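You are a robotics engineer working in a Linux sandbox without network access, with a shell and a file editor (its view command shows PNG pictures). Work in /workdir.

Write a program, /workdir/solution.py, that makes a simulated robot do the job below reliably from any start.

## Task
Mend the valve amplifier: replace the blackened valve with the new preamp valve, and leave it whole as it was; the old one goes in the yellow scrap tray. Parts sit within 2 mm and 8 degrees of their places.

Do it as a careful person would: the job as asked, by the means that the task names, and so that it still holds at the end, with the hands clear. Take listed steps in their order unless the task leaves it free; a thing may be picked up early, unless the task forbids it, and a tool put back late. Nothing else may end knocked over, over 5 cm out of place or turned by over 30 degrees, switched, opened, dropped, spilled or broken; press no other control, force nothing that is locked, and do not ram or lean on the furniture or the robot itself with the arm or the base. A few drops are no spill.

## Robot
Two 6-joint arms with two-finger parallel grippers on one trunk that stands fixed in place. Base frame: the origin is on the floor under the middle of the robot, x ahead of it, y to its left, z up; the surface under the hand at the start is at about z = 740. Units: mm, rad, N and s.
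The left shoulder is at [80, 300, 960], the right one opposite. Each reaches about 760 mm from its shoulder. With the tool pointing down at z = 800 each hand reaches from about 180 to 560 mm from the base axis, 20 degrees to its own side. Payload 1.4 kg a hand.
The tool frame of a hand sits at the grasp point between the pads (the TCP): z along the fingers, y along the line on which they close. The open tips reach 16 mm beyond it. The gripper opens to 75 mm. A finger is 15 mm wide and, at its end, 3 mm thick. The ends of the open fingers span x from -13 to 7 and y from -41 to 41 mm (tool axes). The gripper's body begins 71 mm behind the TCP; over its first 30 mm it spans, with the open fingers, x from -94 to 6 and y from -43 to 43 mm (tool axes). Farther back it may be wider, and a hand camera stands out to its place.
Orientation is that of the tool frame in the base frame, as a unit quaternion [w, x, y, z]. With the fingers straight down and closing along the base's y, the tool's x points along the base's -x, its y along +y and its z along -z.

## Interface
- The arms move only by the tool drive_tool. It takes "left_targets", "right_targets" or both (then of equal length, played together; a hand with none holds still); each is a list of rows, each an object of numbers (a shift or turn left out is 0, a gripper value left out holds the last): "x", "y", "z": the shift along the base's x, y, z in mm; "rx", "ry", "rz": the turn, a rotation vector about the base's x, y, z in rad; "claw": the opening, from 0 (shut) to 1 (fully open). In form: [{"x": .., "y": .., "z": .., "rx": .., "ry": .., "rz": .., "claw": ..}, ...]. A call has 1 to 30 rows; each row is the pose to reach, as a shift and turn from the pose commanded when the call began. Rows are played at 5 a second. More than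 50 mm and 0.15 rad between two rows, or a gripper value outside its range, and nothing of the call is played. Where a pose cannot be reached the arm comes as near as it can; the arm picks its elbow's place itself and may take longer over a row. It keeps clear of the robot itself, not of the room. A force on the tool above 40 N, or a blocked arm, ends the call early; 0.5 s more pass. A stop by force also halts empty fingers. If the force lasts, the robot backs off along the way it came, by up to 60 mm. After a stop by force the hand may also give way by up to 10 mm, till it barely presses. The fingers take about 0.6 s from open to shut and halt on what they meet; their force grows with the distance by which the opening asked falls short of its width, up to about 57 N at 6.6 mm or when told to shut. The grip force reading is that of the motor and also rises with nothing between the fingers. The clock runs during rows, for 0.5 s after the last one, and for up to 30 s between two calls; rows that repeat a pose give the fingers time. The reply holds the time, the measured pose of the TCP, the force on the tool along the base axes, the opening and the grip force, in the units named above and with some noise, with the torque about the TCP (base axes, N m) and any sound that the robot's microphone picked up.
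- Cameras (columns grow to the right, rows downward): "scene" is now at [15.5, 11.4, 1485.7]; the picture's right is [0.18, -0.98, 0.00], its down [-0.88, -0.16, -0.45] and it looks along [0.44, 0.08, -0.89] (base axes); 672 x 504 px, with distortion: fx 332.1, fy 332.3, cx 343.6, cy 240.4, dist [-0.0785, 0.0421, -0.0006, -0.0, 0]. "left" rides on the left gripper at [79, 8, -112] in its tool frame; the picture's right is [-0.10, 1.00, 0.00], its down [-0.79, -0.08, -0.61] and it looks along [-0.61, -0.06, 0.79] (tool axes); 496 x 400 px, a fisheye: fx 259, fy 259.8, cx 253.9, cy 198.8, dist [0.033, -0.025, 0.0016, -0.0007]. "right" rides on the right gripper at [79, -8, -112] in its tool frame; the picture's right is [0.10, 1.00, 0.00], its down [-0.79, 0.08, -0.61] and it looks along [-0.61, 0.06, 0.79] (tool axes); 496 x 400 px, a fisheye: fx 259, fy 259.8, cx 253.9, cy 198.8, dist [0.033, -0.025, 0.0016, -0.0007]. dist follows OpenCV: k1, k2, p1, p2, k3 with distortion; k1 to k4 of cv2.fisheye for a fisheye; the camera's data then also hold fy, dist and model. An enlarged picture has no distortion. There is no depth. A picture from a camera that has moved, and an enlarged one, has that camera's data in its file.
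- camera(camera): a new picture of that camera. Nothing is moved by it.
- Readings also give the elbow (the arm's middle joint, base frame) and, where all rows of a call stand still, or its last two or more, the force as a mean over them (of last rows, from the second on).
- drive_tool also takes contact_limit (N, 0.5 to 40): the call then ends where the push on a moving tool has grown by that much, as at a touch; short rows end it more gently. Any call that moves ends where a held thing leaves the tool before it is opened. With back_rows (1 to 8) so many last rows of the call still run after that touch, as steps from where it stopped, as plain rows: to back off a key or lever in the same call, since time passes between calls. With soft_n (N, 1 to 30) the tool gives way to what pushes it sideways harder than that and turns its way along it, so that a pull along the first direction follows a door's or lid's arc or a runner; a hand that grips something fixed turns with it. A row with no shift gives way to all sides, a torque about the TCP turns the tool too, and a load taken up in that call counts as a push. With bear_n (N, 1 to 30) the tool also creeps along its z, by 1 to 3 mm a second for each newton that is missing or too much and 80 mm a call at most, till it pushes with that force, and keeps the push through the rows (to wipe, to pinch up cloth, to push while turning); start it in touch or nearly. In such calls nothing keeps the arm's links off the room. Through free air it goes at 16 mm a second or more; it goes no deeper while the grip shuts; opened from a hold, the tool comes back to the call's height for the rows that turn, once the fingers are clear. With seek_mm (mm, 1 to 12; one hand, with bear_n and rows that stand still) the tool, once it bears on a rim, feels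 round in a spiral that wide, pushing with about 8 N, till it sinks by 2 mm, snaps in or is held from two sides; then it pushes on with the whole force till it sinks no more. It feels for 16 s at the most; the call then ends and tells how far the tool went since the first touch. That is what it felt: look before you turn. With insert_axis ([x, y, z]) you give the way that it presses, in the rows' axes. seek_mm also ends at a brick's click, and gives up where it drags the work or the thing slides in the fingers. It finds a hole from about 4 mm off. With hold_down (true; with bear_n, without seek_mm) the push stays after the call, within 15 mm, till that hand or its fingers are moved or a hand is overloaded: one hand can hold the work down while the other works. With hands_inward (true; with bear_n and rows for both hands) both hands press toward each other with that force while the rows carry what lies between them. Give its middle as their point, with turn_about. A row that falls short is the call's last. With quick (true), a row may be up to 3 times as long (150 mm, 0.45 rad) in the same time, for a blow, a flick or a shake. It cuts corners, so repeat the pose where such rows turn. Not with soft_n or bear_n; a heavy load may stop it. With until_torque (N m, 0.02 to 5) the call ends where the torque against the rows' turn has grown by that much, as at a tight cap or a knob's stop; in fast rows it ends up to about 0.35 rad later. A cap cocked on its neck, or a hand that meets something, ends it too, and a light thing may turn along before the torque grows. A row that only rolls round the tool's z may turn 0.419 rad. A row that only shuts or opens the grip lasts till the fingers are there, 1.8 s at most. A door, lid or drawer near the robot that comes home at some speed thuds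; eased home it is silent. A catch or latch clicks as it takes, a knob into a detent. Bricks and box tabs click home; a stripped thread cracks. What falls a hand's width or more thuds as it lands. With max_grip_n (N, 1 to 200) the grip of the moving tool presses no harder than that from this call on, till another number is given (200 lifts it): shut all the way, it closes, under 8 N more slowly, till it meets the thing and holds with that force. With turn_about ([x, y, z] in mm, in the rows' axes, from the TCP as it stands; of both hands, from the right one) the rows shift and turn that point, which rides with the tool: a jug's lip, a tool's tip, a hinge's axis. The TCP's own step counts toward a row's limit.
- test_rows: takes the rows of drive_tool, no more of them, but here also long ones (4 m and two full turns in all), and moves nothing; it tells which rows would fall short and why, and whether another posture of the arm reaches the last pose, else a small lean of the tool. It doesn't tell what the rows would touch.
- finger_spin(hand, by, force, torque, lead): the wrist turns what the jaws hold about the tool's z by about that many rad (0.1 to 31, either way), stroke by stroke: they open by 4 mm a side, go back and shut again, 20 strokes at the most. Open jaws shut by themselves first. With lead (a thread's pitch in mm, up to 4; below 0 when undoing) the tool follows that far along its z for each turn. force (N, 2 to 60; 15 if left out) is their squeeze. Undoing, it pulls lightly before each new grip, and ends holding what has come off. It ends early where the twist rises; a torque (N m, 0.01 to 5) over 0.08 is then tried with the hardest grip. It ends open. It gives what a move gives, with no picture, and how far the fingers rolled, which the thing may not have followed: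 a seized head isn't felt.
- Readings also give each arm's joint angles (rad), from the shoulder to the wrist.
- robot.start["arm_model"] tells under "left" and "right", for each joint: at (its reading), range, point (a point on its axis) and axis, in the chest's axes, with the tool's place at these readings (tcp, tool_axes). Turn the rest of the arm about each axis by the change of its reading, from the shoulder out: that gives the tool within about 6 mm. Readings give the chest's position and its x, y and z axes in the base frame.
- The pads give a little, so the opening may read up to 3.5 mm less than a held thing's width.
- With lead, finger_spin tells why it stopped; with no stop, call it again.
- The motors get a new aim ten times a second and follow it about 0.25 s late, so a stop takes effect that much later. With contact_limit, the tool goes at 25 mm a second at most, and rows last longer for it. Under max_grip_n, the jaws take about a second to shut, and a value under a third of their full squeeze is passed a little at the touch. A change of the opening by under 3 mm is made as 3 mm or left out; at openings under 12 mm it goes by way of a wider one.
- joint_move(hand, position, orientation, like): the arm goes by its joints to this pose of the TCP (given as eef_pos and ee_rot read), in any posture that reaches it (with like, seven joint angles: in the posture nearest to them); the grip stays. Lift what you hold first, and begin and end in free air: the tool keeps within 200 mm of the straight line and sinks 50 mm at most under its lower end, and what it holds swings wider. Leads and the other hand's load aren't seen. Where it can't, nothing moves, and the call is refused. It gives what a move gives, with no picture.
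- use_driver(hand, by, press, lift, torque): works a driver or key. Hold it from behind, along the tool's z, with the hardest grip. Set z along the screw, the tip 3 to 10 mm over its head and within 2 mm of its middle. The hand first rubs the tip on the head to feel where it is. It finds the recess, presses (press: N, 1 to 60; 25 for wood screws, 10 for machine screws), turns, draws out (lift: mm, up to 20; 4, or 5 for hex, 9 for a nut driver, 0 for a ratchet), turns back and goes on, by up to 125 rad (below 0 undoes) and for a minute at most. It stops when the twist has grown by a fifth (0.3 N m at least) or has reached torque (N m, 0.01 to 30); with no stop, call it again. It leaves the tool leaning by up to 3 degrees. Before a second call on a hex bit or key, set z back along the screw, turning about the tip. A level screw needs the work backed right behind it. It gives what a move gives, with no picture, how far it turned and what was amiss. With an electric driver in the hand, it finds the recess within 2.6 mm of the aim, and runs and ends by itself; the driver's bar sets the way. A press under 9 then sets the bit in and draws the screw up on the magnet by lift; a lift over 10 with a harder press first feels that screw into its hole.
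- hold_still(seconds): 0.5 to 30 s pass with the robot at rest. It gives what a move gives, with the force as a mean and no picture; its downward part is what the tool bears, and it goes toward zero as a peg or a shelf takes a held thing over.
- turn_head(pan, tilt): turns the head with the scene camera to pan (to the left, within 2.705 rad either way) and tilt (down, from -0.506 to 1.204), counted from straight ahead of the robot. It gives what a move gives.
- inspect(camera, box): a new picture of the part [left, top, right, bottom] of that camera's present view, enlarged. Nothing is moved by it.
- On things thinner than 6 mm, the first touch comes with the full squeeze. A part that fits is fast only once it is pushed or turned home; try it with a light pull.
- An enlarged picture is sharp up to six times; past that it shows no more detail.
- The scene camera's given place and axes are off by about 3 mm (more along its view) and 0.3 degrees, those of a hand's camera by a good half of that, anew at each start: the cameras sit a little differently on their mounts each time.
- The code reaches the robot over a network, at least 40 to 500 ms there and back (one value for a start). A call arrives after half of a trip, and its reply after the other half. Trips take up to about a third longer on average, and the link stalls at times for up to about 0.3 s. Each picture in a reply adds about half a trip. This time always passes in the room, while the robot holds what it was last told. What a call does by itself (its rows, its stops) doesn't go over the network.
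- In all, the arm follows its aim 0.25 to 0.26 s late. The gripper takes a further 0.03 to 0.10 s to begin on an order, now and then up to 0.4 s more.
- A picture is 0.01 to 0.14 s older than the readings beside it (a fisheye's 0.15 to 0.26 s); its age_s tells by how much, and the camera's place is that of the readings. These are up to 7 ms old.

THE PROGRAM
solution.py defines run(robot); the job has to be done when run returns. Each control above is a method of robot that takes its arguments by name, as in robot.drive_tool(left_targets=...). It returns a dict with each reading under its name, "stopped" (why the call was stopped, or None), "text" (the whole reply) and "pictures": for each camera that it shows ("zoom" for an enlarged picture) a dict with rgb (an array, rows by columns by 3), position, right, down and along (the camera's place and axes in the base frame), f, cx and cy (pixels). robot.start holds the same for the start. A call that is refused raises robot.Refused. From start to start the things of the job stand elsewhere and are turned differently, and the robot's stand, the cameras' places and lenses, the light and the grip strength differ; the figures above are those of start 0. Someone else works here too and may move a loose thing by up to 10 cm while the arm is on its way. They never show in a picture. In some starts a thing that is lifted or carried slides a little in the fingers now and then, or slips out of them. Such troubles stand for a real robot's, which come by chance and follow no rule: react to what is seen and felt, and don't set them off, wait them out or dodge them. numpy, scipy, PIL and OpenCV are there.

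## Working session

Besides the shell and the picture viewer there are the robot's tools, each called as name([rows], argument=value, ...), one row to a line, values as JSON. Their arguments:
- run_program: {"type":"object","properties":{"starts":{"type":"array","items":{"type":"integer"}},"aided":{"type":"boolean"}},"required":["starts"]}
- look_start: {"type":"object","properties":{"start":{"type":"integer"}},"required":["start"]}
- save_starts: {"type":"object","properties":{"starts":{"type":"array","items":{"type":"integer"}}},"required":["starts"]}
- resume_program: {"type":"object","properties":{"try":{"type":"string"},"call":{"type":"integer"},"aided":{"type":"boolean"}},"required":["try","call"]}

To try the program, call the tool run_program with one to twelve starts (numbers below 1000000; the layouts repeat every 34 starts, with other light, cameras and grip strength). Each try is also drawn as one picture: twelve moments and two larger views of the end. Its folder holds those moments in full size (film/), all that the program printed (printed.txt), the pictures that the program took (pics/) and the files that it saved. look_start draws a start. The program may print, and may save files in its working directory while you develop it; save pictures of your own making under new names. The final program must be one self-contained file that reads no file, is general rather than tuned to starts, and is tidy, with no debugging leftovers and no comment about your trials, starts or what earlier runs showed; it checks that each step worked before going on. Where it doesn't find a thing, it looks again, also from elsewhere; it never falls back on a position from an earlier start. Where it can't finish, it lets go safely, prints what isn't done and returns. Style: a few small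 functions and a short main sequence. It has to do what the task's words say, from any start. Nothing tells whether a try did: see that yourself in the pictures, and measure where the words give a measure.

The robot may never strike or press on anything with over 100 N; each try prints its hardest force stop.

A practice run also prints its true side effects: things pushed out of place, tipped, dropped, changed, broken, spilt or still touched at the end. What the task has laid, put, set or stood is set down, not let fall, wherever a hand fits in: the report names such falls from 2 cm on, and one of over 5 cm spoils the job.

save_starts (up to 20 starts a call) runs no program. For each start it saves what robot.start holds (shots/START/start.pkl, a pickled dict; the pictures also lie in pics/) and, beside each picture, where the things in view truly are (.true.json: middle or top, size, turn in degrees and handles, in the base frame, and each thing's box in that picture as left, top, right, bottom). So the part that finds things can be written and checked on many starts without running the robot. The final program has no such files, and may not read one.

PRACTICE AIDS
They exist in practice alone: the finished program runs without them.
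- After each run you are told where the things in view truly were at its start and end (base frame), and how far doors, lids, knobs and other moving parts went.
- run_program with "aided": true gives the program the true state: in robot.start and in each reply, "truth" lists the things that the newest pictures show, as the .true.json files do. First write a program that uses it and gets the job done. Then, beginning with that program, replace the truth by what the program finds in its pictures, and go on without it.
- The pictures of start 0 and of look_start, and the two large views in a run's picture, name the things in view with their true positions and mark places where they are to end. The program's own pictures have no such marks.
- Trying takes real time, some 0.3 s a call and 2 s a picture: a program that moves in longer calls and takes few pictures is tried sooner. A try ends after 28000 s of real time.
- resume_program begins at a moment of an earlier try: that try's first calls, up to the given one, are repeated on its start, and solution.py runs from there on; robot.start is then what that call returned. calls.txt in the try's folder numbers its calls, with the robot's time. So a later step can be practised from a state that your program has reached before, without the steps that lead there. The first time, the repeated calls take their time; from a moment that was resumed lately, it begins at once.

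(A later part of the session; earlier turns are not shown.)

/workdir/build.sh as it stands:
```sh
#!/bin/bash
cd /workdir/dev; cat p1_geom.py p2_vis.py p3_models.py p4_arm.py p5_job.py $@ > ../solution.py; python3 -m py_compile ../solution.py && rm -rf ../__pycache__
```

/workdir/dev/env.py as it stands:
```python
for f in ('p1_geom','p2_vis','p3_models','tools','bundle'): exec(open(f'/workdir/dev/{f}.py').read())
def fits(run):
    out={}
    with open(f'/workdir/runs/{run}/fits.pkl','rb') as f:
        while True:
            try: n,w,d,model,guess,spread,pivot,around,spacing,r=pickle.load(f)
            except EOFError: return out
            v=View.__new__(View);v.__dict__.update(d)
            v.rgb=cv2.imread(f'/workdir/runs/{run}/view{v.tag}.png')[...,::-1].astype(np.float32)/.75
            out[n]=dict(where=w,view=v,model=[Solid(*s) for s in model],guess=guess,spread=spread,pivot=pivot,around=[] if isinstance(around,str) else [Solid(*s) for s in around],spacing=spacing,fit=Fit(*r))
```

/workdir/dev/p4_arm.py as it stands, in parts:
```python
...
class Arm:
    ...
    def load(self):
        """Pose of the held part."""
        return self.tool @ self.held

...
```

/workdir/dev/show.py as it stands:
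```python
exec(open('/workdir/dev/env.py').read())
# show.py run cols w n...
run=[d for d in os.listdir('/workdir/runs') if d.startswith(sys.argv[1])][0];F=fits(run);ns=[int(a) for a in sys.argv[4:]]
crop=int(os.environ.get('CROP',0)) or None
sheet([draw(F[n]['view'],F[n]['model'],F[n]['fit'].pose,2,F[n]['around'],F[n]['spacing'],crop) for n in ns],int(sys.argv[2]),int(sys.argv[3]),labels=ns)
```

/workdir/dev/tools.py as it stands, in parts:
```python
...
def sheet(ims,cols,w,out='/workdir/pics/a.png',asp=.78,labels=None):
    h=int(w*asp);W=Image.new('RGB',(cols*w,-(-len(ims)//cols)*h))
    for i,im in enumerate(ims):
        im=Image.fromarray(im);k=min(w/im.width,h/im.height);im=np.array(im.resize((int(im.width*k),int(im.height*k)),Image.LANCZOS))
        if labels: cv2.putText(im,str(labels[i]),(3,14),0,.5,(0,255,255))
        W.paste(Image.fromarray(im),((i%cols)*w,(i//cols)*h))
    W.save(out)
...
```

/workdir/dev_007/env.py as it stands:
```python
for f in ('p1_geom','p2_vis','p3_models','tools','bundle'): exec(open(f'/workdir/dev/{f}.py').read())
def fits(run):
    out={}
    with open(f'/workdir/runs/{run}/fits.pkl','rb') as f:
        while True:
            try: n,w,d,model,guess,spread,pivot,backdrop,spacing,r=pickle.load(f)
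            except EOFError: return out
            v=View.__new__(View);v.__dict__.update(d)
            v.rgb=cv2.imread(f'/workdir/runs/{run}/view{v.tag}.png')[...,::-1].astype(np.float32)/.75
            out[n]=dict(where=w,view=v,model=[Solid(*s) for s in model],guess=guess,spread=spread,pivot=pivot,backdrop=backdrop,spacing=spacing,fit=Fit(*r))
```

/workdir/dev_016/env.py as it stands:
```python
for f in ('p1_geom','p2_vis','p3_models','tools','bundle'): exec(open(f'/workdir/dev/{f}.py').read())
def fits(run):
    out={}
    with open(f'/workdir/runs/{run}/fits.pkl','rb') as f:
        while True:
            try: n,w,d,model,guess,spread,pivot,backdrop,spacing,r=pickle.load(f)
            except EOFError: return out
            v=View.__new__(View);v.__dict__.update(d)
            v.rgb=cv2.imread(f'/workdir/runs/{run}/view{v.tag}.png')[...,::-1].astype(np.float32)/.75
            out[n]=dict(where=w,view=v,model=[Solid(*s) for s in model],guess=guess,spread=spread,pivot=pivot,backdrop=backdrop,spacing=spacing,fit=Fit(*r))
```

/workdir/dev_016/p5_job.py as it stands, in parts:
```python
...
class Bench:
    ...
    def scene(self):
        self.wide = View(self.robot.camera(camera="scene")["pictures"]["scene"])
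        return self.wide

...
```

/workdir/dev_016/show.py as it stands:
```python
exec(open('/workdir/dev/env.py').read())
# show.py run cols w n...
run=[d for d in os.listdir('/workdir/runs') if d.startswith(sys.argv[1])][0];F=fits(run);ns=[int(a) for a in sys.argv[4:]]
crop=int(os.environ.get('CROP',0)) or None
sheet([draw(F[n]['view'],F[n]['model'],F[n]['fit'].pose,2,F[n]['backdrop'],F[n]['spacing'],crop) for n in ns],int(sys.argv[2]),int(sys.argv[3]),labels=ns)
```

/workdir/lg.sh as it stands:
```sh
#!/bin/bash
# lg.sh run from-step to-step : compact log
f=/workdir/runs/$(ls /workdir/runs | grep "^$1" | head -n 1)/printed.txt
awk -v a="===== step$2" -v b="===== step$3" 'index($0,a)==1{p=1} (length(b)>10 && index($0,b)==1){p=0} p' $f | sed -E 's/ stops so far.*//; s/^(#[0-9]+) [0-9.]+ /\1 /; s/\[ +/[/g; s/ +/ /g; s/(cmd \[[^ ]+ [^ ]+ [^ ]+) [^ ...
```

```bash
cd /workdir && grep -E "Setback|Not done|=====|mended" runs/020_*/printed.txt; ./build.sh pz_debug.py; cat > sm.sh <<'EOF'
#!/bin/bash
# sm.sh run-number: one line a try
for d in /workdir/runs/$1_*; do echo "$(basename $d): $(grep -E "Setback|Not done|=====|mended|Traceback|Could not|^t " $d/printed.txt | sed -E 's/===== step([0-9]) after call ([0-9]+).*/[\1@\2]/; s/Setback: the //; s/stopped: stopped in row [0-9]+ \([a-z ]+\): //; s/; the commanded.*//; s/\(the readings.*//' | tr '\n' ' ')"; done
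EOF
chmod +x sm.sh
```

```text
===== step1 after call 66 cpu 0
===== step2 after call 245 cpu 23
===== step3 after call 279 cpu 30
===== step4 after call 320 cpu 34
===== step5 after call 377 cpu 40
The amplifier is mended.
```

run_program(starts=[19,37,38,39,40,41,42,43,44,45,46,47], aided=true)

```text
start 19: the program ran to its end; ended at 421 s after 289 calls; force stops 0; side effects: none; picture: runs/021_start19/film.png
truly, at the start (base frame, mm): valve cage middle [427.0, 80.0, 861.0], turned -90.0 degrees; preamp valve middle [474.0, 316.0, 784.0], turned -82.0 degrees; power valve middle [427.0, 80.0, 833.0], turned -90.0 degrees; rectifier valve middle [427.0, 10.0, 829.0], turned -90.0 degrees; shield can middle [427.0, 150.0, 835.0], turned -90.0 degrees; yellow scrap tray top [536.0, -218.0, 744.0], turned -60.0 degrees; valve stand middle [474.0, 316.0, 752.0], turned -82.0 degrees; yellow scrap tray middle [536.0, -218.0, 755.0], turned -60.0 degrees; valve amplifier middle [450.0, 80.0, 800.0], turned -90.0 degrees; leaflet middle [694.0, 181.0, 873.0], turned -95.0 degrees
truly, at the end (base frame, mm): valve cage middle [427.0, 80.0, 861.0], turned -90.0 degrees; power valve middle [427.0, 80.0, 833.0], turned -90.0 degrees; rectifier valve middle [427.0, 10.0, 829.0], turned -90.0 degrees; shield can middle [427.0, 150.0, 835.0], turned -95.0 degrees; blackened valve middle [541.0, -210.0, 760.0], turned -76.0 degrees; yellow scrap tray top [536.0, -218.0, 744.0], turned -60.0 degrees; valve stand middle [474.0, 316.0, 752.0], turned -82.0 degrees; yellow scrap tray middle [536.0, -218.0, 755.0], turned -60.0 degrees; valve amplifier middle [450.0, 80.0, 800.0], turned -90.0 degrees

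start 37: the program ran to its end; ended at 424 s after 275 calls; force stops 0; side effects: none; picture: runs/021_start37/film.png
truly, at the start (base frame, mm): valve cage middle [377.0, 30.0, 861.0], turned -90.0 degrees; preamp valve middle [430.0, 260.0, 784.0], turned -90.0 degrees; power valve middle [377.0, 30.0, 833.0], turned -90.0 degrees; shield can middle [377.0, 100.0, 835.0], turned -90.0 degrees; yellow scrap tray top [446.0, -227.0, 744.0], turned -105.0 degrees; valve stand middle [430.0, 260.0, 752.0], turned -90.0 degrees; yellow scrap tray middle [446.0, -227.0, 755.0], turned -105.0 degrees; valve amplifier middle [400.0, 30.0, 800.0], turned -90.0 degrees; leaflet middle [679.0, 27.0, 873.0], turned -104.0 degrees
truly, at the end (base frame, mm): valve cage middle [377.0, 30.0, 861.0], turned -90.0 degrees; power valve middle [377.0, 30.0, 833.0], turned -90.0 degrees; rectifier valve middle [377.0, -40.0, 829.0], turned -90.0 degrees; shield can middle [377.0, 100.0, 835.0], turned -95.0 degrees; blackened valve middle [447.0, -226.0, 760.0], turned -80.0 degrees; yellow scrap tray top [446.0, -227.0, 744.0], turned -105.0 degrees; valve stand middle [431.0, 259.0, 752.0], turned -90.0 degrees; yellow scrap tray middle [446.0, -227.0, 755.0], turned -105.0 degrees; valve amplifier middle [400.0, 30.0, 800.0], turned -90.0 degrees

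start 38: the program ran to its end; ended at 415 s after 274 calls; force stops 0; side effects: none; picture: runs/021_start38/film.png
truly, at the start (base frame, mm): valve cage middle [477.0, 80.0, 861.0], turned -90.0 degrees; preamp valve middle [529.0, 319.0, 784.0], turned -86.0 degrees; power valve middle [477.0, 80.0, 833.0], turned -90.0 degrees; rectifier valve middle [477.0, 10.0, 829.0], turned -90.0 degrees; shield can middle [477.0, 150.0, 835.0], turned -90.0 degrees; yellow scrap tray top [540.0, -190.0, 744.0], turned -90.0 degrees; valve stand middle [529.0, 319.0, 752.0], turned -86.0 degrees; yellow scrap tray middle [540.0, -190.0, 755.0], turned -90.0 degrees; valve amplifier middle [500.0, 80.0, 800.0], turned -90.0 degrees; leaflet middle [759.0, -25.0, 873.0], turned -76.0 degrees
truly, at the end (base frame, mm): valve cage middle [477.0, 81.0, 861.0], turned -90.0 degrees; power valve middle [477.0, 80.0, 833.0], turned -90.0 degrees; rectifier valve middle [477.0, 10.0, 829.0], turned -90.0 degrees; shield can middle [477.0, 150.0, 835.0], turned -92.0 degrees; blackened valve middle [543.0, -184.0, 760.0], turned -81.0 degrees; yellow scrap tray top [540.0, -190.0, 744.0], turned -90.0 degrees; valve stand middle [529.0, 319.0, 752.0], turned -86.0 degrees; yellow scrap tray middle [540.0, -190.0, 755.0], turned -90.0 degrees; valve amplifier middle [500.0, 80.0, 800.0], turned -90.0 degrees

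start 39: the program ran to its end; ended at 970 s after 749 calls; force stops 0; side effects: va preamp is still touched; picture: runs/021_start39/film.png
truly, at the start (base frame, mm): valve cage middle [427.0, 80.0, 861.0], turned -90.0 degrees; preamp valve middle [477.0, 309.0, 784.0], turned -57.0 degrees; power valve middle [427.0, 80.0, 833.0], turned -90.0 degrees; rectifier valve middle [427.0, 10.0, 829.0], turned -90.0 degrees; shield can middle [427.0, 150.0, 835.0], turned -90.0 degrees; yellow scrap tray top [487.0, -216.0, 744.0], turned -80.0 degrees; valve stand middle [477.0, 309.0, 752.0], turned -57.0 degrees; yellow scrap tray middle [487.0, -216.0, 755.0], turned -80.0 degrees; valve amplifier middle [450.0, 80.0, 800.0], turned -90.0 degrees; leaflet middle [706.0, 43.0, 873.0], turned -79.0 degrees
truly, at the end (base frame, mm): valve cage middle [297.0, -91.0, 799.0], turned -90.0 degrees; preamp valve middle [368.0, 279.0, 868.0], turned -10.0 degrees; power valve middle [427.0, 80.0, 833.0], turned -90.0 degrees; rectifier valve middle [427.0, 10.0, 829.0], turned -90.0 degrees; shield can middle [343.0, 185.0, 773.0], turned -156.0 degrees; blackened valve middle [489.0, -210.0, 760.0], turned -80.0 degrees; yellow scrap tray top [487.0, -216.0, 744.0], turned -80.0 degrees; valve stand middle [477.0, 309.0, 752.0], turned -57.0 degrees; valve amplifier middle [450.0, 80.0, 800.0], turned -90.0 degrees; yellow scrap tray middle [487.0, -216.0, 755.0], turned -80.0 degrees; leaflet middle [706.0, 43.0, 873.0], turned -79.0 degrees

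start 40: the program ran to its end; ended at 522 s after 303 calls; force stops 0; side effects: none; picture: runs/021_start40/film.png
truly, at the start (base frame, mm): valve cage middle [377.0, -20.0, 861.0], turned -90.0 degrees; preamp valve middle [423.0, 214.0, 784.0], turned -85.0 degrees; power valve middle [377.0, -20.0, 833.0], turned -90.0 degrees; rectifier valve middle [377.0, -90.0, 829.0], turned -90.0 degrees; shield can middle [377.0, 50.0, 835.0], turned -90.0 degrees; yellow scrap tray top [440.0, -287.0, 744.0], turned -97.0 degrees; yellow scrap tray middle [440.0, -287.0, 755.0], turned -97.0 degrees; valve stand middle [423.0, 214.0, 752.0], turned -85.0 degrees; valve amplifier middle [400.0, -20.0, 800.0], turned -90.0 degrees; leaflet middle [648.0, -113.0, 873.0], turned -98.0 degrees
truly, at the end (base frame, mm): valve cage middle [377.0, -21.0, 861.0], turned -90.0 degrees; power valve middle [377.0, -20.0, 833.0], turned -90.0 degrees; rectifier valve middle [377.0, -90.0, 829.0], turned -90.0 degrees; shield can middle [377.0, 50.0, 835.0], turned -94.0 degrees; blackened valve middle [441.0, -286.0, 760.0], turned -80.0 degrees; yellow scrap tray top [440.0, -287.0, 744.0], turned -97.0 degrees; yellow scrap tray middle [440.0, -287.0, 755.0], turned -97.0 degrees; valve stand middle [423.0, 214.0, 752.0], turned -85.0 degrees

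start 41: the program ran to its end; ended at 410 s after 285 calls; force stops 0; side effects: none; picture: runs/021_start41/film.png
truly, at the start (base frame, mm): valve cage middle [427.0, 80.0, 861.0], turned -90.0 degrees; preamp valve middle [480.0, 310.0, 784.0], turned -90.0 degrees; power valve middle [427.0, 80.0, 833.0], turned -90.0 degrees; rectifier valve middle [427.0, 10.0, 829.0], turned -90.0 degrees; shield can middle [427.0, 150.0, 835.0], turned -90.0 degrees; yellow scrap tray top [511.0, -185.0, 744.0], turned -92.0 degrees; valve stand middle [480.0, 310.0, 752.0], turned -90.0 degrees; yellow scrap tray middle [511.0, -185.0, 755.0], turned -92.0 degrees; valve amplifier middle [450.0, 80.0, 800.0], turned -90.0 degrees; leaflet middle [717.0, 93.0, 873.0], turned -96.0 degrees
truly, at the end (base frame, mm): valve cage middle [427.0, 80.0, 861.0], turned -90.0 degrees; power valve middle [427.0, 80.0, 833.0], turned -90.0 degrees; rectifier valve middle [427.0, 10.0, 829.0], turned -90.0 degrees; shield can middle [427.0, 150.0, 835.0], turned -94.0 degrees; blackened valve middle [520.0, -185.0, 760.0], turned -81.0 degrees; yellow scrap tray top [511.0, -185.0, 744.0], turned -92.0 degrees; valve stand middle [480.0, 310.0, 752.0], turned -90.0 degrees; yellow scrap tray middle [511.0, -185.0, 755.0], turned -92.0 degrees; valve amplifier middle [450.0, 80.0, 800.0], turned -90.0 degrees

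start 42: the program ran to its end; ended at 474 s after 278 calls; force stops 0; side effects: none; picture: runs/021_start42/film.png
truly, at the start (base frame, mm): valve cage middle [377.0, 30.0, 861.0], turned -90.0 degrees; preamp valve middle [425.0, 276.0, 784.0], turned -96.0 degrees; power valve middle [377.0, 30.0, 833.0], turned -90.0 degrees; rectifier valve middle [377.0, -40.0, 829.0], turned -90.0 degrees; shield can middle [377.0, 100.0, 835.0], turned -90.0 degrees; yellow scrap tray top [442.0, -253.0, 744.0], turned -93.0 degrees; valve stand middle [425.0, 276.0, 752.0], turned -96.0 degrees; yellow scrap tray middle [442.0, -253.0, 755.0], turned -93.0 degrees; valve amplifier middle [400.0, 30.0, 800.0], turned -90.0 degrees; leaflet middle [667.0, 29.0, 873.0], turned -80.0 degrees
truly, at the end (base frame, mm): valve cage middle [376.0, 30.0, 861.0], turned -90.0 degrees; power valve middle [377.0, 30.0, 833.0], turned -90.0 degrees; rectifier valve middle [377.0, -40.0, 829.0], turned -90.0 degrees; shield can middle [377.0, 100.0, 835.0], turned -95.0 degrees; blackened valve middle [445.0, -257.0, 760.0], turned -84.0 degrees; yellow scrap tray top [442.0, -253.0, 744.0], turned -93.0 degrees; valve stand middle [425.0, 276.0, 752.0], turned -96.0 degrees; yellow scrap tray middle [442.0, -253.0, 755.0], turned -93.0 degrees; valve amplifier middle [400.0, 30.0, 800.0], turned -90.0 degrees

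start 43: the program ran to its end; ended at 518 s after 293 calls; force stops 0; side effects: none; picture: runs/021_start43/film.png
truly, at the start (base frame, mm): valve cage middle [427.0, -20.0, 861.0], turned -90.0 degrees; preamp valve middle [480.0, 210.0, 784.0], turned -90.0 degrees; power valve middle [427.0, -20.0, 833.0], turned -90.0 degrees; rectifier valve middle [427.0, -90.0, 829.0], turned -90.0 degrees; shield can middle [427.0, 50.0, 835.0], turned -90.0 degrees; yellow scrap tray top [484.0, -270.0, 744.0], turned -75.0 degrees; yellow scrap tray middle [484.0, -270.0, 755.0], turned -75.0 degrees; valve stand middle [480.0, 210.0, 752.0], turned -90.0 degrees; valve amplifier middle [450.0, -20.0, 800.0], turned -90.0 degrees; leaflet middle [736.0, -40.0, 873.0], turned -78.0 degrees
truly, at the end (base frame, mm): valve cage middle [427.0, -21.0, 861.0], turned -90.0 degrees; power valve middle [427.0, -20.0, 833.0], turned -90.0 degrees; rectifier valve middle [427.0, -90.0, 829.0], turned -90.0 degrees; shield can middle [427.0, 50.0, 835.0], turned -94.0 degrees; blackened valve middle [492.0, -272.0, 760.0], turned -80.0 degrees; yellow scrap tray top [484.0, -270.0, 744.0], turned -75.0 degrees; yellow scrap tray middle [484.0, -270.0, 755.0], turned -75.0 degrees; valve stand middle [480.0, 210.0, 752.0], turned -90.0 degrees

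start 44: the program ran to its end; ended at 507 s after 277 calls; force stops 0; side effects: none; picture: runs/021_start44/film.png
truly, at the start (base frame, mm): valve cage middle [427.0, 30.0, 861.0], turned -90.0 degrees; preamp valve middle [474.0, 288.0, 784.0], turned -84.0 degrees; power valve middle [427.0, 30.0, 833.0], turned -90.0 degrees; rectifier valve middle [427.0, -40.0, 829.0], turned -90.0 degrees; shield can middle [427.0, 100.0, 835.0], turned -90.0 degrees; yellow scrap tray top [484.0, -222.0, 744.0], turned -97.0 degrees; valve stand middle [474.0, 288.0, 752.0], turned -84.0 degrees; yellow scrap tray middle [484.0, -222.0, 755.0], turned -97.0 degrees; valve amplifier middle [450.0, 30.0, 800.0], turned -90.0 degrees; leaflet middle [696.0, -60.0, 873.0], turned -81.0 degrees
truly, at the end (base frame, mm): valve cage middle [427.0, 30.0, 861.0], turned -90.0 degrees; power valve middle [427.0, 30.0, 833.0], turned -90.0 degrees; rectifier valve middle [427.0, -40.0, 829.0], turned -90.0 degrees; shield can middle [427.0, 100.0, 835.0], turned -94.0 degrees; blackened valve middle [491.0, -215.0, 760.0], turned -82.0 degrees; yellow scrap tray top [484.0, -222.0, 744.0], turned -97.0 degrees; valve stand middle [474.0, 288.0, 752.0], turned -84.0 degrees; yellow scrap tray middle [484.0, -222.0, 755.0], turned -97.0 degrees

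start 45: the program ran to its end; ended at 443 s after 288 calls; force stops 0; side effects: none; picture: runs/021_start45/film.png
truly, at the start (base frame, mm): valve cage middle [477.0, 80.0, 861.0], turned -90.0 degrees; preamp valve middle [524.0, 309.0, 784.0], turned -86.0 degrees; power valve middle [477.0, 80.0, 833.0], turned -90.0 degrees; rectifier valve middle [477.0, 10.0, 829.0], turned -90.0 degrees; shield can middle [477.0, 150.0, 835.0], turned -90.0 degrees; yellow scrap tray top [570.0, -213.0, 744.0], turned -106.0 degrees; valve stand middle [524.0, 309.0, 752.0], turned -86.0 degrees; yellow scrap tray middle [570.0, -213.0, 755.0], turned -106.0 degrees; valve amplifier middle [500.0, 80.0, 800.0], turned -90.0 degrees; leaflet middle [740.0, 139.0, 873.0], turned -98.0 degrees
truly, at the end (base frame, mm): valve cage middle [477.0, 80.0, 861.0], turned -90.0 degrees; power valve middle [477.0, 80.0, 833.0], turned -90.0 degrees; rectifier valve middle [477.0, 10.0, 829.0], turned -90.0 degrees; shield can middle [477.0, 150.0, 835.0], turned -93.0 degrees; blackened valve middle [578.0, -217.0, 760.0], turned -80.0 degrees; yellow scrap tray top [570.0, -213.0, 744.0], turned -106.0 degrees; valve stand middle [524.0, 307.0, 752.0], turned -86.0 degrees; yellow scrap tray middle [570.0, -213.0, 755.0], turned -106.0 degrees

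start 46: the program ran to its end; ended at 426 s after 289 calls; force stops 0; side effects: none; picture: runs/021_start46/film.png
truly, at the start (base frame, mm): valve cage middle [377.0, 30.0, 861.0], turned -90.0 degrees; preamp valve middle [423.0, 269.0, 784.0], turned -87.0 degrees; power valve middle [377.0, 30.0, 833.0], turned -90.0 degrees; rectifier valve middle [377.0, -40.0, 829.0], turned -90.0 degrees; shield can middle [377.0, 100.0, 835.0], turned -90.0 degrees; yellow scrap tray top [444.0, -244.0, 744.0], turned -80.0 degrees; valve stand middle [423.0, 269.0, 752.0], turned -87.0 degrees; yellow scrap tray middle [444.0, -244.0, 755.0], turned -80.0 degrees; valve amplifier middle [400.0, 30.0, 800.0], turned -90.0 degrees; leaflet middle [642.0, 49.0, 873.0], turned -86.0 degrees
truly, at the end (base frame, mm): valve cage middle [377.0, 30.0, 861.0], turned -90.0 degrees; power valve middle [377.0, 30.0, 833.0], turned -90.0 degrees; rectifier valve middle [377.0, -40.0, 829.0], turned -90.0 degrees; shield can middle [377.0, 100.0, 835.0], turned -91.0 degrees; blackened valve middle [447.0, -243.0, 760.0], turned -78.0 degrees; yellow scrap tray top [444.0, -244.0, 744.0], turned -80.0 degrees; valve stand middle [424.0, 270.0, 752.0], turned -87.0 degrees; yellow scrap tray middle [444.0, -244.0, 755.0], turned -80.0 degrees; valve amplifier middle [400.0, 30.0, 800.0], turned -90.0 degrees

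start 47: the program ran to its end; ended at 445 s after 285 calls; force stops 0; side effects: none; picture: runs/021_start47/film.png
truly, at the start (base frame, mm): valve cage middle [377.0, 80.0, 861.0], turned -90.0 degrees; preamp valve middle [430.0, 310.0, 784.0], turned -90.0 degrees; power valve middle [377.0, 80.0, 833.0], turned -90.0 degrees; rectifier valve middle [377.0, 10.0, 829.0], turned -90.0 degrees; shield can middle [377.0, 150.0, 835.0], turned -90.0 degrees; yellow scrap tray top [435.0, -201.0, 744.0], turned -89.0 degrees; valve stand middle [430.0, 310.0, 752.0], turned -90.0 degrees; yellow scrap tray middle [435.0, -201.0, 755.0], turned -89.0 degrees; valve amplifier middle [400.0, 80.0, 800.0], turned -90.0 degrees; leaflet middle [644.0, -23.0, 873.0], turned -80.0 degrees
truly, at the end (base frame, mm): valve cage middle [377.0, 80.0, 861.0], turned -90.0 degrees; power valve middle [377.0, 80.0, 833.0], turned -90.0 degrees; rectifier valve middle [377.0, 10.0, 829.0], turned -90.0 degrees; shield can middle [377.0, 150.0, 835.0], turned -96.0 degrees; blackened valve middle [442.0, -199.0, 760.0], turned -79.0 degrees; yellow scrap tray top [435.0, -201.0, 744.0], turned -89.0 degrees; valve stand middle [430.0, 311.0, 752.0], turned -90.0 degrees; yellow scrap tray middle [435.0, -201.0, 755.0], turned -89.0 degrees; valve amplifier middle [400.0, 80.0, 800.0], turned -90.0 degrees
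```

```bash
cd /workdir && ./sm.sh 021
```

```text
021_start19: [0@0] cage slipped out of the left hand. [1@59] [2@98] [3@138] [4@187] [5@245] The amplifier is mended. t None cpu 50 
021_start37: [0@0] [1@46] [2@88] [3@128] [4@172] [5@230] The amplifier is mended. t None cpu 43 
021_start38: [0@0] [1@46] [2@86] [3@122] [4@167] [5@223] The amplifier is mended. t None cpu 42 
021_start39: [0@0] [1@48] [2@89] [3@129] new valve does not go home. new valve does not go home. new valve does not go home. new valve does not go home. new valve is not to be made out in the hand. new valve is not to be made out in the hand. Could not clear the left hand: the left hand does not get where it should. Not done: press the new valve into its socket; press the shield can back on; put the cage back on. t 970.3 cpu 78 
021_start40: [0@0] [1@53] [2@94] [3@133] [4@181] shield can is not to be seen where it was looked for. [5@253] The amplifier is mended. t None cpu 56 
021_start41: [0@0] [1@47] [2@88] [3@130] [4@175] [5@240] The amplifier is mended. t None cpu 44 
021_start42: [0@0] [1@45] [2@84] [3@119] [4@165] [5@232] The amplifier is mended. t None cpu 43 
021_start43: [0@0] [1@52] [2@91] [3@129] [4@173] [5@234] cage is not to be seen where it was looked for. The amplifier is mended. t None cpu 48 
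021_start44: [0@0] [1@50] [2@92] [3@128] [4@177] [5@232] The amplifier is mended. t None cpu 42 
021_start45: [0@0] [1@53] [2@93] [3@133] [4@180] [5@238] The amplifier is mended. t None cpu 42 
021_start46: [0@0] [1@51] [2@93] [3@130] [4@176] shield can is not to be seen where it was looked for. [5@245] The amplifier is mended. t None cpu 57 
021_start47: [0@0] [1@47] [2@87] [3@128] [4@173] [5@241] The amplifier is mended. t None cpu 43 
```

```bash
cd /workdir && ./lg.sh 021_start39 3 | cut -c1-200 | head -n 100
```

```text
===== step3 after call 129 cpu 26
--- survey step3 after call 129
 fit43 survey<survey [431.9 78.5 804.6 0. 0. -0.2] d [-0. -0. 0. 0. 0. 0.] share 0.83 n 423
 fit44 best<find<find<find_stand<locate [483.2 310.4 742.1 0. 0. -54.4] d [-9.5 -3. -0.5 0. 0. -29.2] share 0.89 n 93
#133 l move<travel<fetch [486.5 314.4 950.6] cmd [215.3 -107.8 -1.3] short [-3.3 -4. -0.6] F [-4.5 -0.4 -1.7] w 66.4 0.1
#134 l move<travel<fetch [479.2 310.7 866.6] cmd [-3.3 -4. -86.4] short [4. -0.3 -2.4] F [-0.4 0.2 1.4] w 66.4 0.0
 fit45 anchor<see<fetch [431.9 73.5 808.9 -0.6 -0.6 -0.5] d [0. -5. 4.3 -0.6 -0.6 -0.3] share 0.77 n 187
 fit46 see<fetch [481.8 310.2 766. -0.5 -0.4 -57.3] d [-1.5 -0.2 1.8 -0.6 -0.1 -2.9] share 0.78 n 142
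#136 l move<settle<fetch [481.6 310.4 863.8] cmd [3.2 -4.8 1.7] short [0.2 0.2 2.2] F [-2.3 0.4 -0.5] w 66.4 0.1
#137 l move<settle<fetch [483. 310.2 833.2] cmd [0.2 0.2 -32.8] short [-1.2 0.4 -2.2] F [-0.5 0.5 2.9] w 66.4 0.2
 fit47 anchor<see<fetch [432. 79. 803.9 0.4 0.3 -0.2] d [0.1 0.5 -0.7 0.4 0.3 -0.1] share 0.76 n 136
 fit48 see<fetch [481.4 310.4 764.9 -0.8 -1.1 -57.1] d [-0.4 0.2 -1.1 -0.6 -0.5 0.2] share 0.79 n 148
#139 l move<settle<fetch [481. 310.7 828.3] cmd [-1.4 1.3 -2.8] short [-0. 0.5 1.6] F [1.6 0.1 1.5] w 66.4 0.1
#140 l move<settle<fetch [481.5 311.3 807.2] cmd [-0. 0.5 -23.4] short [-0.5 -0.1 -2.3] F [-1. -0.2 1.1] w 66.4 0.0
#141 l move<settle<fetch [480.9 311.7 802.7] cmd [-0.5 -0.1 -2.3] short [0.1 -0.5 2.2] F [-3.9 -1.8 1.3] w 66.4 0.1
#142 l move<settle<fetch [482.3 310.9 803.8] cmd [0.1 -0.5 2.2] short [-1.3 0.3 1.1] F [0.7 0.2 -0.7] w 66.4 0.0
#143 l move<settle<fetch [480.4 311.5 803.5] cmd [-1.3 0.3 1.1] short [0.6 -0.3 1.4] F [3. 0.3 -1.4] w 66.4 0.0
#144 l move<settle<fetch [481.4 311. 804.4] cmd [0.6 -0.3 1.4] short [-0.4 0.2 0.5] F [-0.8 -0.6 -2.5] w 66.4 0.1
#145 l set_opening<fetch [481.3 311.2 804.8] cmd [0. 0. 0.] short [0.1 -0.2 -0.4] F [-0.9 0.6 0.1] w 27.8 33.1
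#146 l move<fetch [480.9 311.1 811.7] cmd [0. 0. 8.] short [0.4 0.1 1.1] F [0.4 0.1 -3.4] w 27.8 33.4
#147 l move<fetch [481.4 311.7 820.3] cmd [0.4 0.1 9.1] short [-0.1 -0.5 0.5] F [0. -0.9 -3. ] w 27.8 32.9
#148 l move<fetch [481.6 310.9 835.1] cmd [-0.1 -0.5 14.5] short [-0.3 0.3 -0.3] F [-0.2 0.6 -2.6] w 27.8 32.7
#149 l move<rise<carry<put_in_place [482. 311.6 891.9] cmd [0. 0. 57.2] short [-0.4 -0.7 0.4] F [0.6 -0.4 -2.5] w 27.8 33.1
 truth preamp [477, 309, 871] 33 0
 fit49 anchor<see_load<carry<put_in_place [433.4 79. 805.3 -0. -0.4 0.1] d [1.5 0.6 0.7 -0. -0.4 0.3] share 0.84 n 175
 fit50 see_load<carry<put_in_place [482.9 310.5 851.4 -1. -1.3 -57.3] d [0.5 0.5 0.4 -0.3 -0.1 -0. ] share 0.61 n 106
 fit51 best<see_load<carry<put_in_place [483.1 310.2 851. -0.7 -1.1 -57.5] d [5.6 -12.4 10. -18.4 -7.8 -0. ] share 0.63 n 107
#152 l move<travel<carry<put_in_place [431.8 144.6 895.9] cmd [-49.7 -162.7 0.6] short [0.9 3.5 -4.4] F [-4.1 1.3 -0.5] w 27.8 32.6
 truth preamp [427, 136, 880] 90 2
 fit52 anchor<see_load<carry<put_in_place [431. 89.6 797.9 1.4 1.4 -0.4] d [-0.9 11.1 -6.7 1.4 1.4 -0.2] share 0.88 n 274
 fit53 see_load<carry<put_in_place [432.7 134.3 860.9 -2.2 -1.4 -0.7] d [2. -0.7 -0.8 -0.3 0.2 -0. ] share 0.54 n 94
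 fit54 best<see_load<carry<put_in_place [433.3 134.1 860. -1.9 -0.7 -0.9] d [9.2 -1.7 10.4 -1.8 -9.3 0.2] share 0.59 n 98
#155 l move<settle<carry<put_in_place [428.2 149.2 869.2] cmd [0.4 12.6 -32.2] short [2.3 -0.7 -0.2] F [-1.7 0.1 0.9] w 27.8 32.9
 truth preamp [424, 148, 848] 91 1
 fit55 anchor<see_load<seat<put_in_place [431.9 80.3 804.7 -0.1 0.1 -0. ] d [0. 1.8 0.1 -0.1 0.1 0.1] share 0.87 n 306
 fit56 see_load<seat<put_in_place [429.2 146.6 829. -0.3 0.5 0.7] d [-0.4 -0.4 0.2 -0.1 0.3 -0. ] share 0.68 n 110
 fit57 best<see_load<seat<put_in_place [429.3 146.6 828.9 -0.3 0.6 0.7] d [8.2 -1.7 -1. -2. -9.6 0. ] share 0.69 n 111
#158 l move<settle<seat<put_in_place [430.9 148. 865.7] cmd [2.5 1.6 -4.4] short [-0.2 0.8 -0.9] F [0.9 -0.6 0.9] w 27.8 32.8
#159 l lower<seat<put_in_place [431. 148.7 863.1] cmd [-0.1 0.3 -3.] short [-0.2 -0.4 -0.4] F [-1.4 -0.4 1.6] w 27.8 33.1
#160 l lower<seat<put_in_place [430.6 148.7 860.1] cmd [-0.1 0. -3.] short [0.3 0. 0.] F [0.2 -0.7 1.4] w 27.8 32.3
#161 l lower<seat<put_in_place [430.7 148.2 856.6] cmd [0.1 0. -3.] short [-0. 0.5 0.5] F [0. 0.2 0.6] w 27.8 33.0
#162 l lower<seat<put_in_place [430.9 149.2 855.9] cmd [0. 0.2 -3.] short [-0.2 -0.8 -2.3] F [0.7 -0.6 10.7] w 27.8 32.6
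#163 l move<settle<seat<put_in_place [432.2 148.3 858.1] cmd [-0.2 -0.4 8.] short [-1.5 0.5 5.8] F [-1.7 -0.1 -1.8] w 27.8 33.0
#164 l move<settle<seat<put_in_place [430.7 148.6 862.8] cmd [-1.5 0.5 5.8] short [0. 0.2 1.1] F [0.2 -0.1 -2.4] w 27.8 33.3
 truth preamp [427, 150, 841] 90 1
 fit58 anchor<see_load<seat<put_in_place [431.7 77.5 805.3 -0. -0.1 -0.3] d [-0.2 -1. 0.7 -0. -0.1 -0.1] share 0.88 n 307
 fit59 see_load<seat<put_in_place [432.1 149.1 822.1 -0.2 -0.2 -0.1] d [-0.2 -0.1 0.2 -0.1 -0.1 -0. ] share 0.69 n 109
 fit60 best<see_load<seat<put_in_place [432.1 149.1 822.2 -0.2 -0.3 -0.2] d [-5.8 0.6 -0.6 1.3 9.8 -0. ] share 0.71 n 112
#167 l move<settle<seat<put_in_place [431.8 149.2 865.4] cmd [-0. -0.5 1.6] short [-0.9 -0.2 -1.7] F [-2.1 0. -1.8] w 27.8 31.9
#168 l move<settle<seat<put_in_place [431.6 149.3 865.3] cmd [-0.9 -0.2 -1.7] short [-0.7 -0.3 -1.6] F [2.5 -1.1 -0.7] w 27.8 32.9
#169 l move<settle<seat<put_in_place [431.6 149.7 865. ] cmd [-0.7 -0.3 -1.6] short [-0.7 -0.7 -1.3] F [0.4 0.2 0.1] w 27.8 33.0
#170 l move<settle<seat<put_in_place [429.8 150.3 863.6] cmd [-0.7 -0.7 -1.3] short [1.1 -1.3 0.1] F [1.2 -1.4 1.5] w 27.8 32.6
#171 l move<settle<seat<put_in_place [429.1 148.4 862.9] cmd [1.1 -1.3 0.1] short [1.8 0.6 0.8] F [2.5 -0.2 -0.1] w 27.8 32.6
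#172 l move<settle<seat<put_in_place [429.6 149.4 863. ] cmd [1.8 0.6 0.8] short [1.3 -0.4 0.7] F [-2.4 0.3 -0.5] w 27.8 32.1
#173 l move<settle<seat<put_in_place [430.6 149.4 862.8] cmd [1.3 -0.4 0.7] short [0.3 -0.4 0.9] F [1.5 -0.5 -0.4] w 27.8 32.7
#174 l lower<seat<put_in_place [431.8 148.2 862.1] cmd [0.1 -0.2 -3.] short [-1.1 1. -2.3] F [0.6 -0.1 2.3] w 27.8 32.5
#175 l lower<seat<put_in_place [431.6 148. 860.2] cmd [-0.4 0.3 -3.] short [-0.2 0.5 -1.1] F [-0.2 1. 1.7] w 27.8 32.6
#176 l lower<seat<put_in_place [431.1 149.3 855.9] cmd [-0.3 0.4 -3.] short [0.2 -0.9 1.3] F [-0.2 0.2 2. ] w 27.8 33.0
#177 l lower<seat<put_in_place [430.8 149.1 855.2] cmd [-0.1 -0.1 -3.] short [0.2 0.1 -2.3] F [0.8 0. 10. ] w 27.8 32.4
#178 l move<settle<seat<put_in_place [434.4 147.3 859.9] cmd [0.1 -0.1 8.] short [-3.5 1.7 3.3] F [-3. 1.6 -0.6] w 27.8 32.3
#179 l move<settle<seat<put_in_place [430.2 149.1 861.4] cmd [-3.5 1.7 3.3] short [0.7 -0.1 1.8] F [0.2 -0.1 -1.9] w 27.8 33.0
 truth preamp [426, 151, 840] 90 1
 fit61 anchor<see_load<seat<put_in_place [431.4 77.9 804.5 -0. 0. -0.2] d [-0.5 -0.6 -0.1 -0. 0. 0. ] share 0.87 n 307
 fit62 see_load<seat<put_in_place [431.6 149.2 821.2 0. 0.3 -0.8] d [-0.1 -0.1 -0.3 -0. 0.4 -0. ] share 0.71 n 114
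 fit63 best<see_load<seat<put_in_place [431.5 149.3 821.4 -0. 0.2 -0.9] d [-6. 0.6 -0.8 1.3 10.1 0. ] share 0.72 n 115
#182 l move<settle<seat<put_in_place [430.6 148.1 863.4] cmd [0.3 -1.3 2.] short [0.3 0.2 0.2] F [-1.5 0.8 -2.3] w 27.8 32.8
#183 l lower<seat<put_in_place [426.3 149.9 860.5] cmd [0.1 0.1 -3.] short [4.4 -1.7 -0.1] F [4.5 -0.3 0. ] w 27.8 32.6
#184 l lower<seat<put_in_place [428.9 149.3 859.7] cmd [1.8 -0.6 -3.] short [-0.8 -0. -2.2] F [-1.5 0.7 0.4] w 27.8 32.9
#185 l lower<seat<put_in_place [430.5 149.1 856.4] cmd [0.8 -0.4 -3.] short [-0.8 -0.2 0.3] F [2.2 -0.7 0.8] w 27.8 32.4
#186 l lower<seat<put_in_place [430.8 148.4 856. ] cmd [0.2 -0.3 -3.] short [-0.1 0.4 -2.6] F [-2.5 1.6 3.9] w 27.8 33.1
#187 l lower<seat<put_in_place [430.7 148.8 855.1] cmd [0. -0. -3.] short [0.1 -0.4 -2.1] F [-3.3 1.1 9.8] w 27.8 32.5
#188 l move<settle<seat<put_in_place [432.4 148.9 857.2] cmd [0.2 -0.5 8.] short [-1.5 -0.6 5.9] F [-2.4 1.3 -0.7] w 27.8 32.6
#189 l move<settle<seat<put_in_place [432.1 147.8 861.4] cmd [-1.5 -0.6 5.9] short [-1.2 0.5 1.7] F [1.5 -0.1 -2.5] w 27.8 32.8
 truth preamp [428, 149, 840] 91 1
 fit64 anchor<see_load<seat<put_in_place [431.7 78.1 804.7 -0.1 -0. -0.3] d [-0.2 -0.4 0.1 -0.1 -0. -0.1] share 0.88 n 304
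 fit65 see_load<seat<put_in_place [433.7 148. 821. 0. -0.3 0.9] d [0.2 0.2 -0. -0. -0.2 0. ] share 0.70 n 110
 fit66 best<see_load<seat<put_in_place [433.7 148. 821. 0. -0.2 0.9] d [8. -1.7 -0.9 -2.1 -9.6 -0. ] share 0.70 n 110
#192 l move<settle<seat<put_in_place [432.3 148.6 864.3] cmd [-0.9 1.1 1.7] short [-1. 0.7 -1.3] F [4. -1.9 -1.6] w 27.8 32.5
#193 l move<settle<seat<put_in_place [431.9 149.7 864. ] cmd [-1. 0.7 -1.3] short [-0.6 -0.4 -1.] F [1.4 -2.4 -0.2] w 27.8 32.9
#194 l lower<seat<put_in_place [430.4 149.9 862.6] cmd [-0.2 -0.1 -3.] short [1.3 -0.3 -1.6] F [0.1 0.5 0.7] w 27.8 32.7
#195 l lower<seat<put_in_place [429.6 150.1 859.7] cmd [0.4 -0.2 -3.] short [1.2 -0.4 -0.1] F [-2.6 0.7 0.6] w 27.8 32.3
#196 l lower<seat<put_in_place [429.2 150. 858.5] cmd [0.7 -0.3 -3.] short [1.1 -0.2 -1.8] F [-1.9 1. 5.1] w 27.8 32.4
#197 l lower<seat<put_in_place [429.1 150.4 858. ] cmd [0.9 -0.3 -3.] short [1. -0.7 -2.5] F [-0.8 0. 13.6] w 27.8 32.3
#198 l move<settle<seat<put_in_place [433.3 148. 858.6] cmd [2.2 -1.1 8.] short [-2. 1.3 7.4] F [0.2 -0.3 -0.8] w 27.8 32.3
#199 l move<settle<seat<put_in_place [433.1 148.6 866.2] cmd [-2. 1.3 7.4] short [-1.8 0.7 -0.2] F [0.6 -0.6 -2.3] w 27.8 32.6
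 truth preamp [428, 149, 845] 88 1
 fit67 anchor<see_load<seat<put_in_place [432.4 79.1 804.6 0. -0. -0.1] d [0.5 0.7 0. 0. -0. 0.1] share 0.86 n 295
 fit68 see_load<seat<put_in_place [433.8 147.6 826. 0. -0. -1.9] d [-0.4 -0. 0.2 0.2 0.2 -0. ] share 0.69 n 113
 fit69 best<see_load<seat<put_in_place [433.9 147.5 825.8 0. 0.1 -1.9] d [7.6 -2.1 -0.9 -2.4 -9.2 -0. ] share 0.70 n 113
#202 l move<settle<seat<put_in_place [430.5 147.3 866.9] cmd [-2.7 0.7 -0.3] short [-0.5 1.4 -1.] F [4.6 -0.5 -1.3] w 27.8 32.7
#203 l move<settle<seat<put_in_place [430.5 149.3 866.8] cmd [-0.5 1.4 -1.] short [-0.5 -0.6 -0.9] F [2.9 -1.2 -0.1] w 27.8 32.6
#204 l lower<seat<put_in_place [428.1 150.1 864.3] cmd [-0.2 -0.2 -3.] short [2.2 -1. -0.5] F [2.3 -1.4 0.5] w 27.8 32.9
#205 l lower<seat<put_in_place [427.2 149.2 862. ] cmd [0.8 -0.5 -3.] short [1.7 0.4 -0.7] F [-0.2 0.5 0.7] w 27.8 32.5
#206 l lower<seat<put_in_place [428.3 149.1 859.8] cmd [1.1 -0.2 -3.] short [0. -0.1 -0.8] F [0.3 0.5 1.3] w 27.8 32.4
#207 l lower<seat<put_in_place [429.7 148.3 856.6] cmd [0.7 -0.1 -3.] short [-0.7 0.7 0.2] F [1.8 -0.5 1.4] w 27.8 32.1
#208 l lower<seat<put_in_place [430.4 149.2 855.2] cmd [0.1 0.2 -3.] short [-0.6 -0.7 -1.6] F [-0.2 1. 6.9] w 27.8 32.6
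#209 l lower<seat<put_in_place [430.5 149.2 854.4] cmd [-0.2 -0.2 -3.] short [-0.3 -0.2 -2.2] F [-1.8 0.3 14.6] w 27.8 32.6
#210 l move<settle<seat<put_in_place [430.8 148.8 856. ] cmd [-0.5 -0.5 8.] short [-0.8 -0.1 6.4] F [-0.8 0. 0.3] w 27.8 32.8
#211 l move<settle<seat<put_in_place [430.3 149.6 861.3] cmd [-0.8 -0.1 6.4] short [-0.3 -0.9 1.1] F [0.7 0.9 -1.7] w 27.8 32.8
 truth preamp [426, 150, 840] 92 1
```

```bash
cd /workdir && CROP=50 python3 dev/show.py 021_start39 3 500 44 46 48 50 56 59 && cp pics/a.png pics/b.png; grep -H "truth.*preamp" runs/021_*/printed.txt | grep -o "start[0-9]*\|preamp \[[^]]*\] [-0-9]* [0-9]*" | paste - - | awk '!s[$1]++'; python3 - <<'EOF'
import json,glob
for d in sorted(glob.glob('/workdir/shots/*'),key=lambda s:int(s.split('/')[-1])):
    f=glob.glob(d+'/pics/*scene.true.json')
    if not f: continue
    t=json.load(open(f[0]));t=t if isinstance(t,list) else t.get('things',t)
    print(d.split('/')[-1],[(x['name'][:9],x.get('centre'),x.get('yaw')) for x in t if x['name'] in('preamp valve','valve stand')])
EOF
```

```text
start19	preamp [474, 316, 784] 8 0
start37	preamp [430, 260, 784] 0 0
start38	preamp [529, 319, 784] 4 0
start39	preamp [477, 309, 784] 33 0
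start40	preamp [423, 214, 784] 5 0
start41	preamp [480, 310, 784] 0 0
start42	preamp [425, 276, 784] -6 0
start43	preamp [480, 210, 784] 0 0
start44	preamp [474, 288, 784] 6 0
start45	preamp [524, 309, 784] 4 0
start46	preamp [423, 269, 784] 3 0
start47	preamp [430, 310, 784] 0 0
0 [('preamp va', [483.0, 269.0, 784.0], -90.0), ('valve sta', [483.0, 269.0, 752.0], -90.0)]
1 [('preamp va', [430.0, 327.0, 784.0], -87.0), ('valve sta', [430.0, 327.0, 752.0], -87.0)]
2 [('preamp va', [528.0, 276.0, 784.0], -94.0), ('valve sta', [528.0, 276.0, 752.0], -94.0)]
3 [('preamp va', [430.0, 260.0, 784.0], -90.0), ('valve sta', [430.0, 260.0, 752.0], -90.0)]
4 [('preamp va', [529.0, 319.0, 784.0], -86.0), ('valve sta', [529.0, 319.0, 752.0], -86.0)]
5 [('preamp va', [477.0, 309.0, 784.0], -57.0), ('valve sta', [477.0, 309.0, 752.0], -57.0)]
6 [('preamp va', [423.0, 214.0, 784.0], -85.0), ('valve sta', [423.0, 214.0, 752.0], -85.0)]
7 [('preamp va', [480.0, 310.0, 784.0], -90.0), ('valve sta', [480.0, 310.0, 752.0], -90.0)]
8 [('preamp va', [425.0, 276.0, 784.0], -96.0), ('valve sta', [425.0, 276.0, 752.0], -96.0)]
9 [('preamp va', [480.0, 210.0, 784.0], -90.0), ('valve sta', [480.0, 210.0, 752.0], -90.0)]
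10 [('preamp va', [474.0, 288.0, 784.0], -84.0), ('valve sta', [474.0, 288.0, 752.0], -84.0)]
11 [('preamp va', [524.0, 309.0, 784.0], -86.0), ('valve sta', [524.0, 309.0, 752.0], -86.0)]
12 [('preamp va', [423.0, 269.0, 784.0], -87.0), ('valve sta', [423.0, 269.0, 752.0], -87.0)]
13 [('preamp va', [430.0, 310.0, 784.0], -90.0), ('valve sta', [430.0, 310.0, 752.0], -90.0)]
14 [('preamp va', [477.0, 279.0, 784.0], -87.0), ('valve sta', [477.0, 279.0, 752.0], -87.0)]
15 [('preamp va', [423.0, 379.0, 784.0], -102.0), ('valve sta', [423.0, 379.0, 752.0], -102.0)]
16 [('preamp va', [425.0, 318.0, 784.0], -88.0), ('valve sta', [425.0, 318.0, 752.0], -88.0)]
17 [('preamp va', [478.0, 303.0, 784.0], -91.0), ('valve sta', [478.0, 303.0, 752.0], -91.0)]
18 [('preamp va', [432.0, 297.0, 784.0], -97.0), ('valve sta', [432.0, 297.0, 752.0], -97.0)]
19 [('preamp va', [474.0, 316.0, 784.0], -82.0), ('valve sta', [474.0, 316.0, 752.0], -82.0)]
```

View /workdir/pics/b.png

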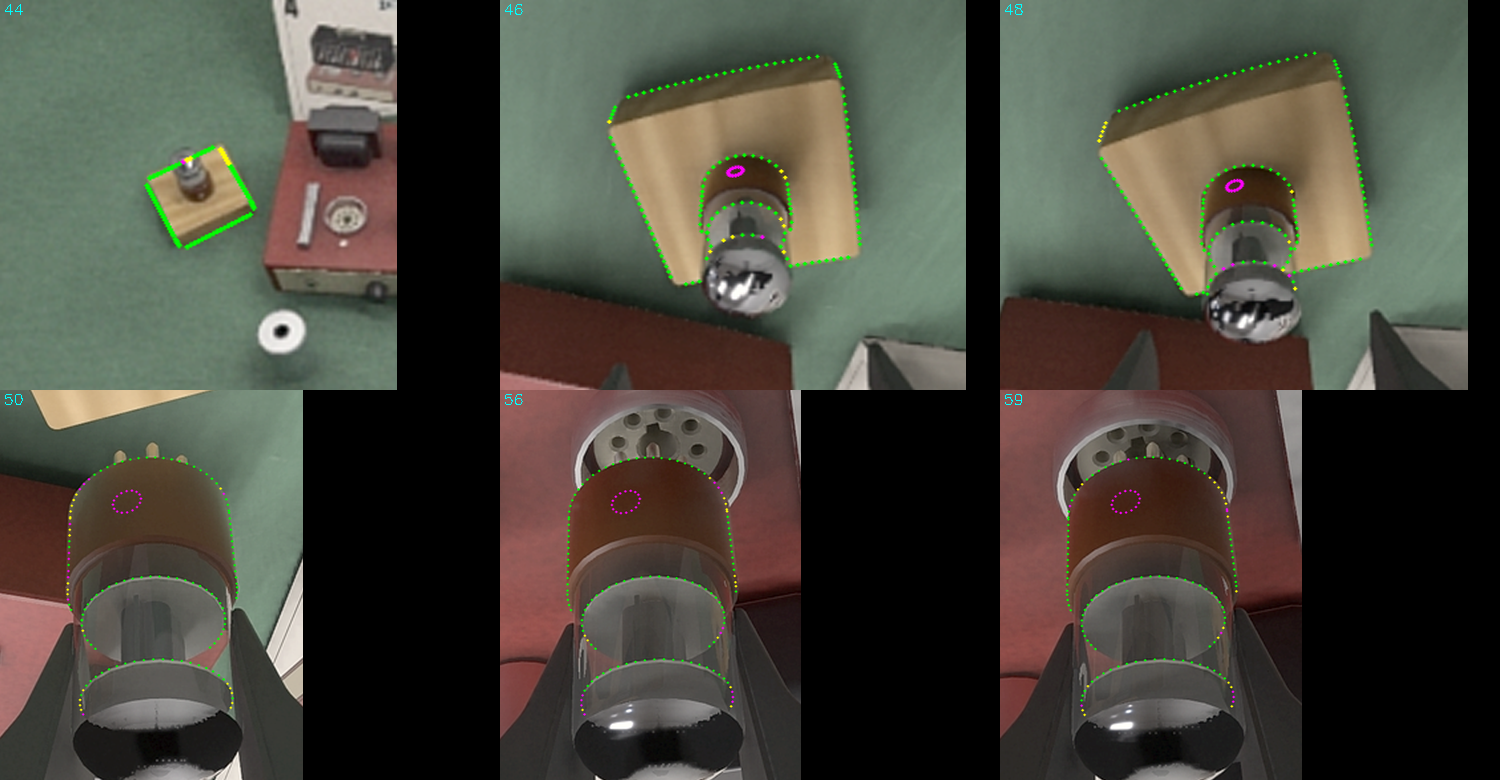

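```bash
cd /workdir && for f in runs/*/printed.txt; do if grep -q "left the tool\|slipped" $f && ! grep -q "DROPPING" $f; then echo "$f: $(grep -m1 -n "left the tool\|slipped" $f | cut -c1-130)"; fi; done; python3 - <<'EOF'
exec(open('/workdir/dev/env.py').read())
F=fits('021_start39')
ims=[]
for n in (49,50,52,55):
    v=F[n]['view'];ims.append((255*np.clip(v.rgb/255,0,1)**.75).astype(np.uint8))
z=sorted(glob.glob('/workdir/runs/021_start41/pics/*_zoom.png'))
print(len(z))
sheet(ims[:1]+[np.array(Image.open(sorted(glob.glob('/workdir/runs/021_start41/pics/*_scene.png'))[-1]))[150:330,130:370]],2,750)
EOF
```

```text
runs/013_start2/printed.txt: 30:#24 40.4 l move<lift<take_off<cage_off tool [ 476.6   28.6 1020. ] cmd [-1.7 -1.4 73.7 -0.4  0.1 -0. ] short [-2.4  2.8 -9.2  1
runs/013_start6/printed.txt: 28:#23 36.3 l move<set_down<cage_off tool [ 244.3 -135.8  973.8] cmd [   4.7 -113.1 -115.4   -0.9   -0.8    0.7] short [ -1.2 -55.
runs/015_start12/printed.txt: 33:#27 43.3 l move<set_down<cage_off tool [ 250.2 -139.1  917.1] cmd [   3.9 -112.4 -116.2   -1.2   -0.5    0.7] short [ -2.4  -2.
runs/015_start19/printed.txt: 65:#49 76.0 l move<set_down<cage_off tool [288.6 -28.8 975.9] cmd [  -1.1 -111.5 -116.7   -0.9    0.2   -1.1] short [  0.1 -54.6 -
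runs/015_start2/printed.txt: 66:#52 89.5 l move<set_down<can_off tool [362.  138.2 814.1] cmd [  2.1  -2.5 -58.1  -0.2  -0.6   0.5] short [-0.2  0.7 -0.3  0.2 
runs/016_start8/printed.txt: 31:#25 41.5 l move<set_down<cage_off tool [247.4 -95.5 957.2] cmd [   2.8 -113.4 -115.5   -1.1   -0.2    0.9] short [ -2.  -42.6 -
runs/017_start12/printed.txt: 80:#65 101.3 l move<settle<carry<put_aside tool [263.6 142.7 847.4] cmd [ -2.6   2.7 -73.6  -0.3  -0.3  -1.6] short [ 3.  -1.1 -1.
runs/021_start19/printed.txt: 21:#18 30.7 l move<fetch tool [426.4  84.9 955.3] cmd [ 0.3 -1.1 17.7 -1.  -0.4 -0.3] short [-3.4  1.8 -2.4  0.1  1.4 -0.1] F [ 0.
30
```

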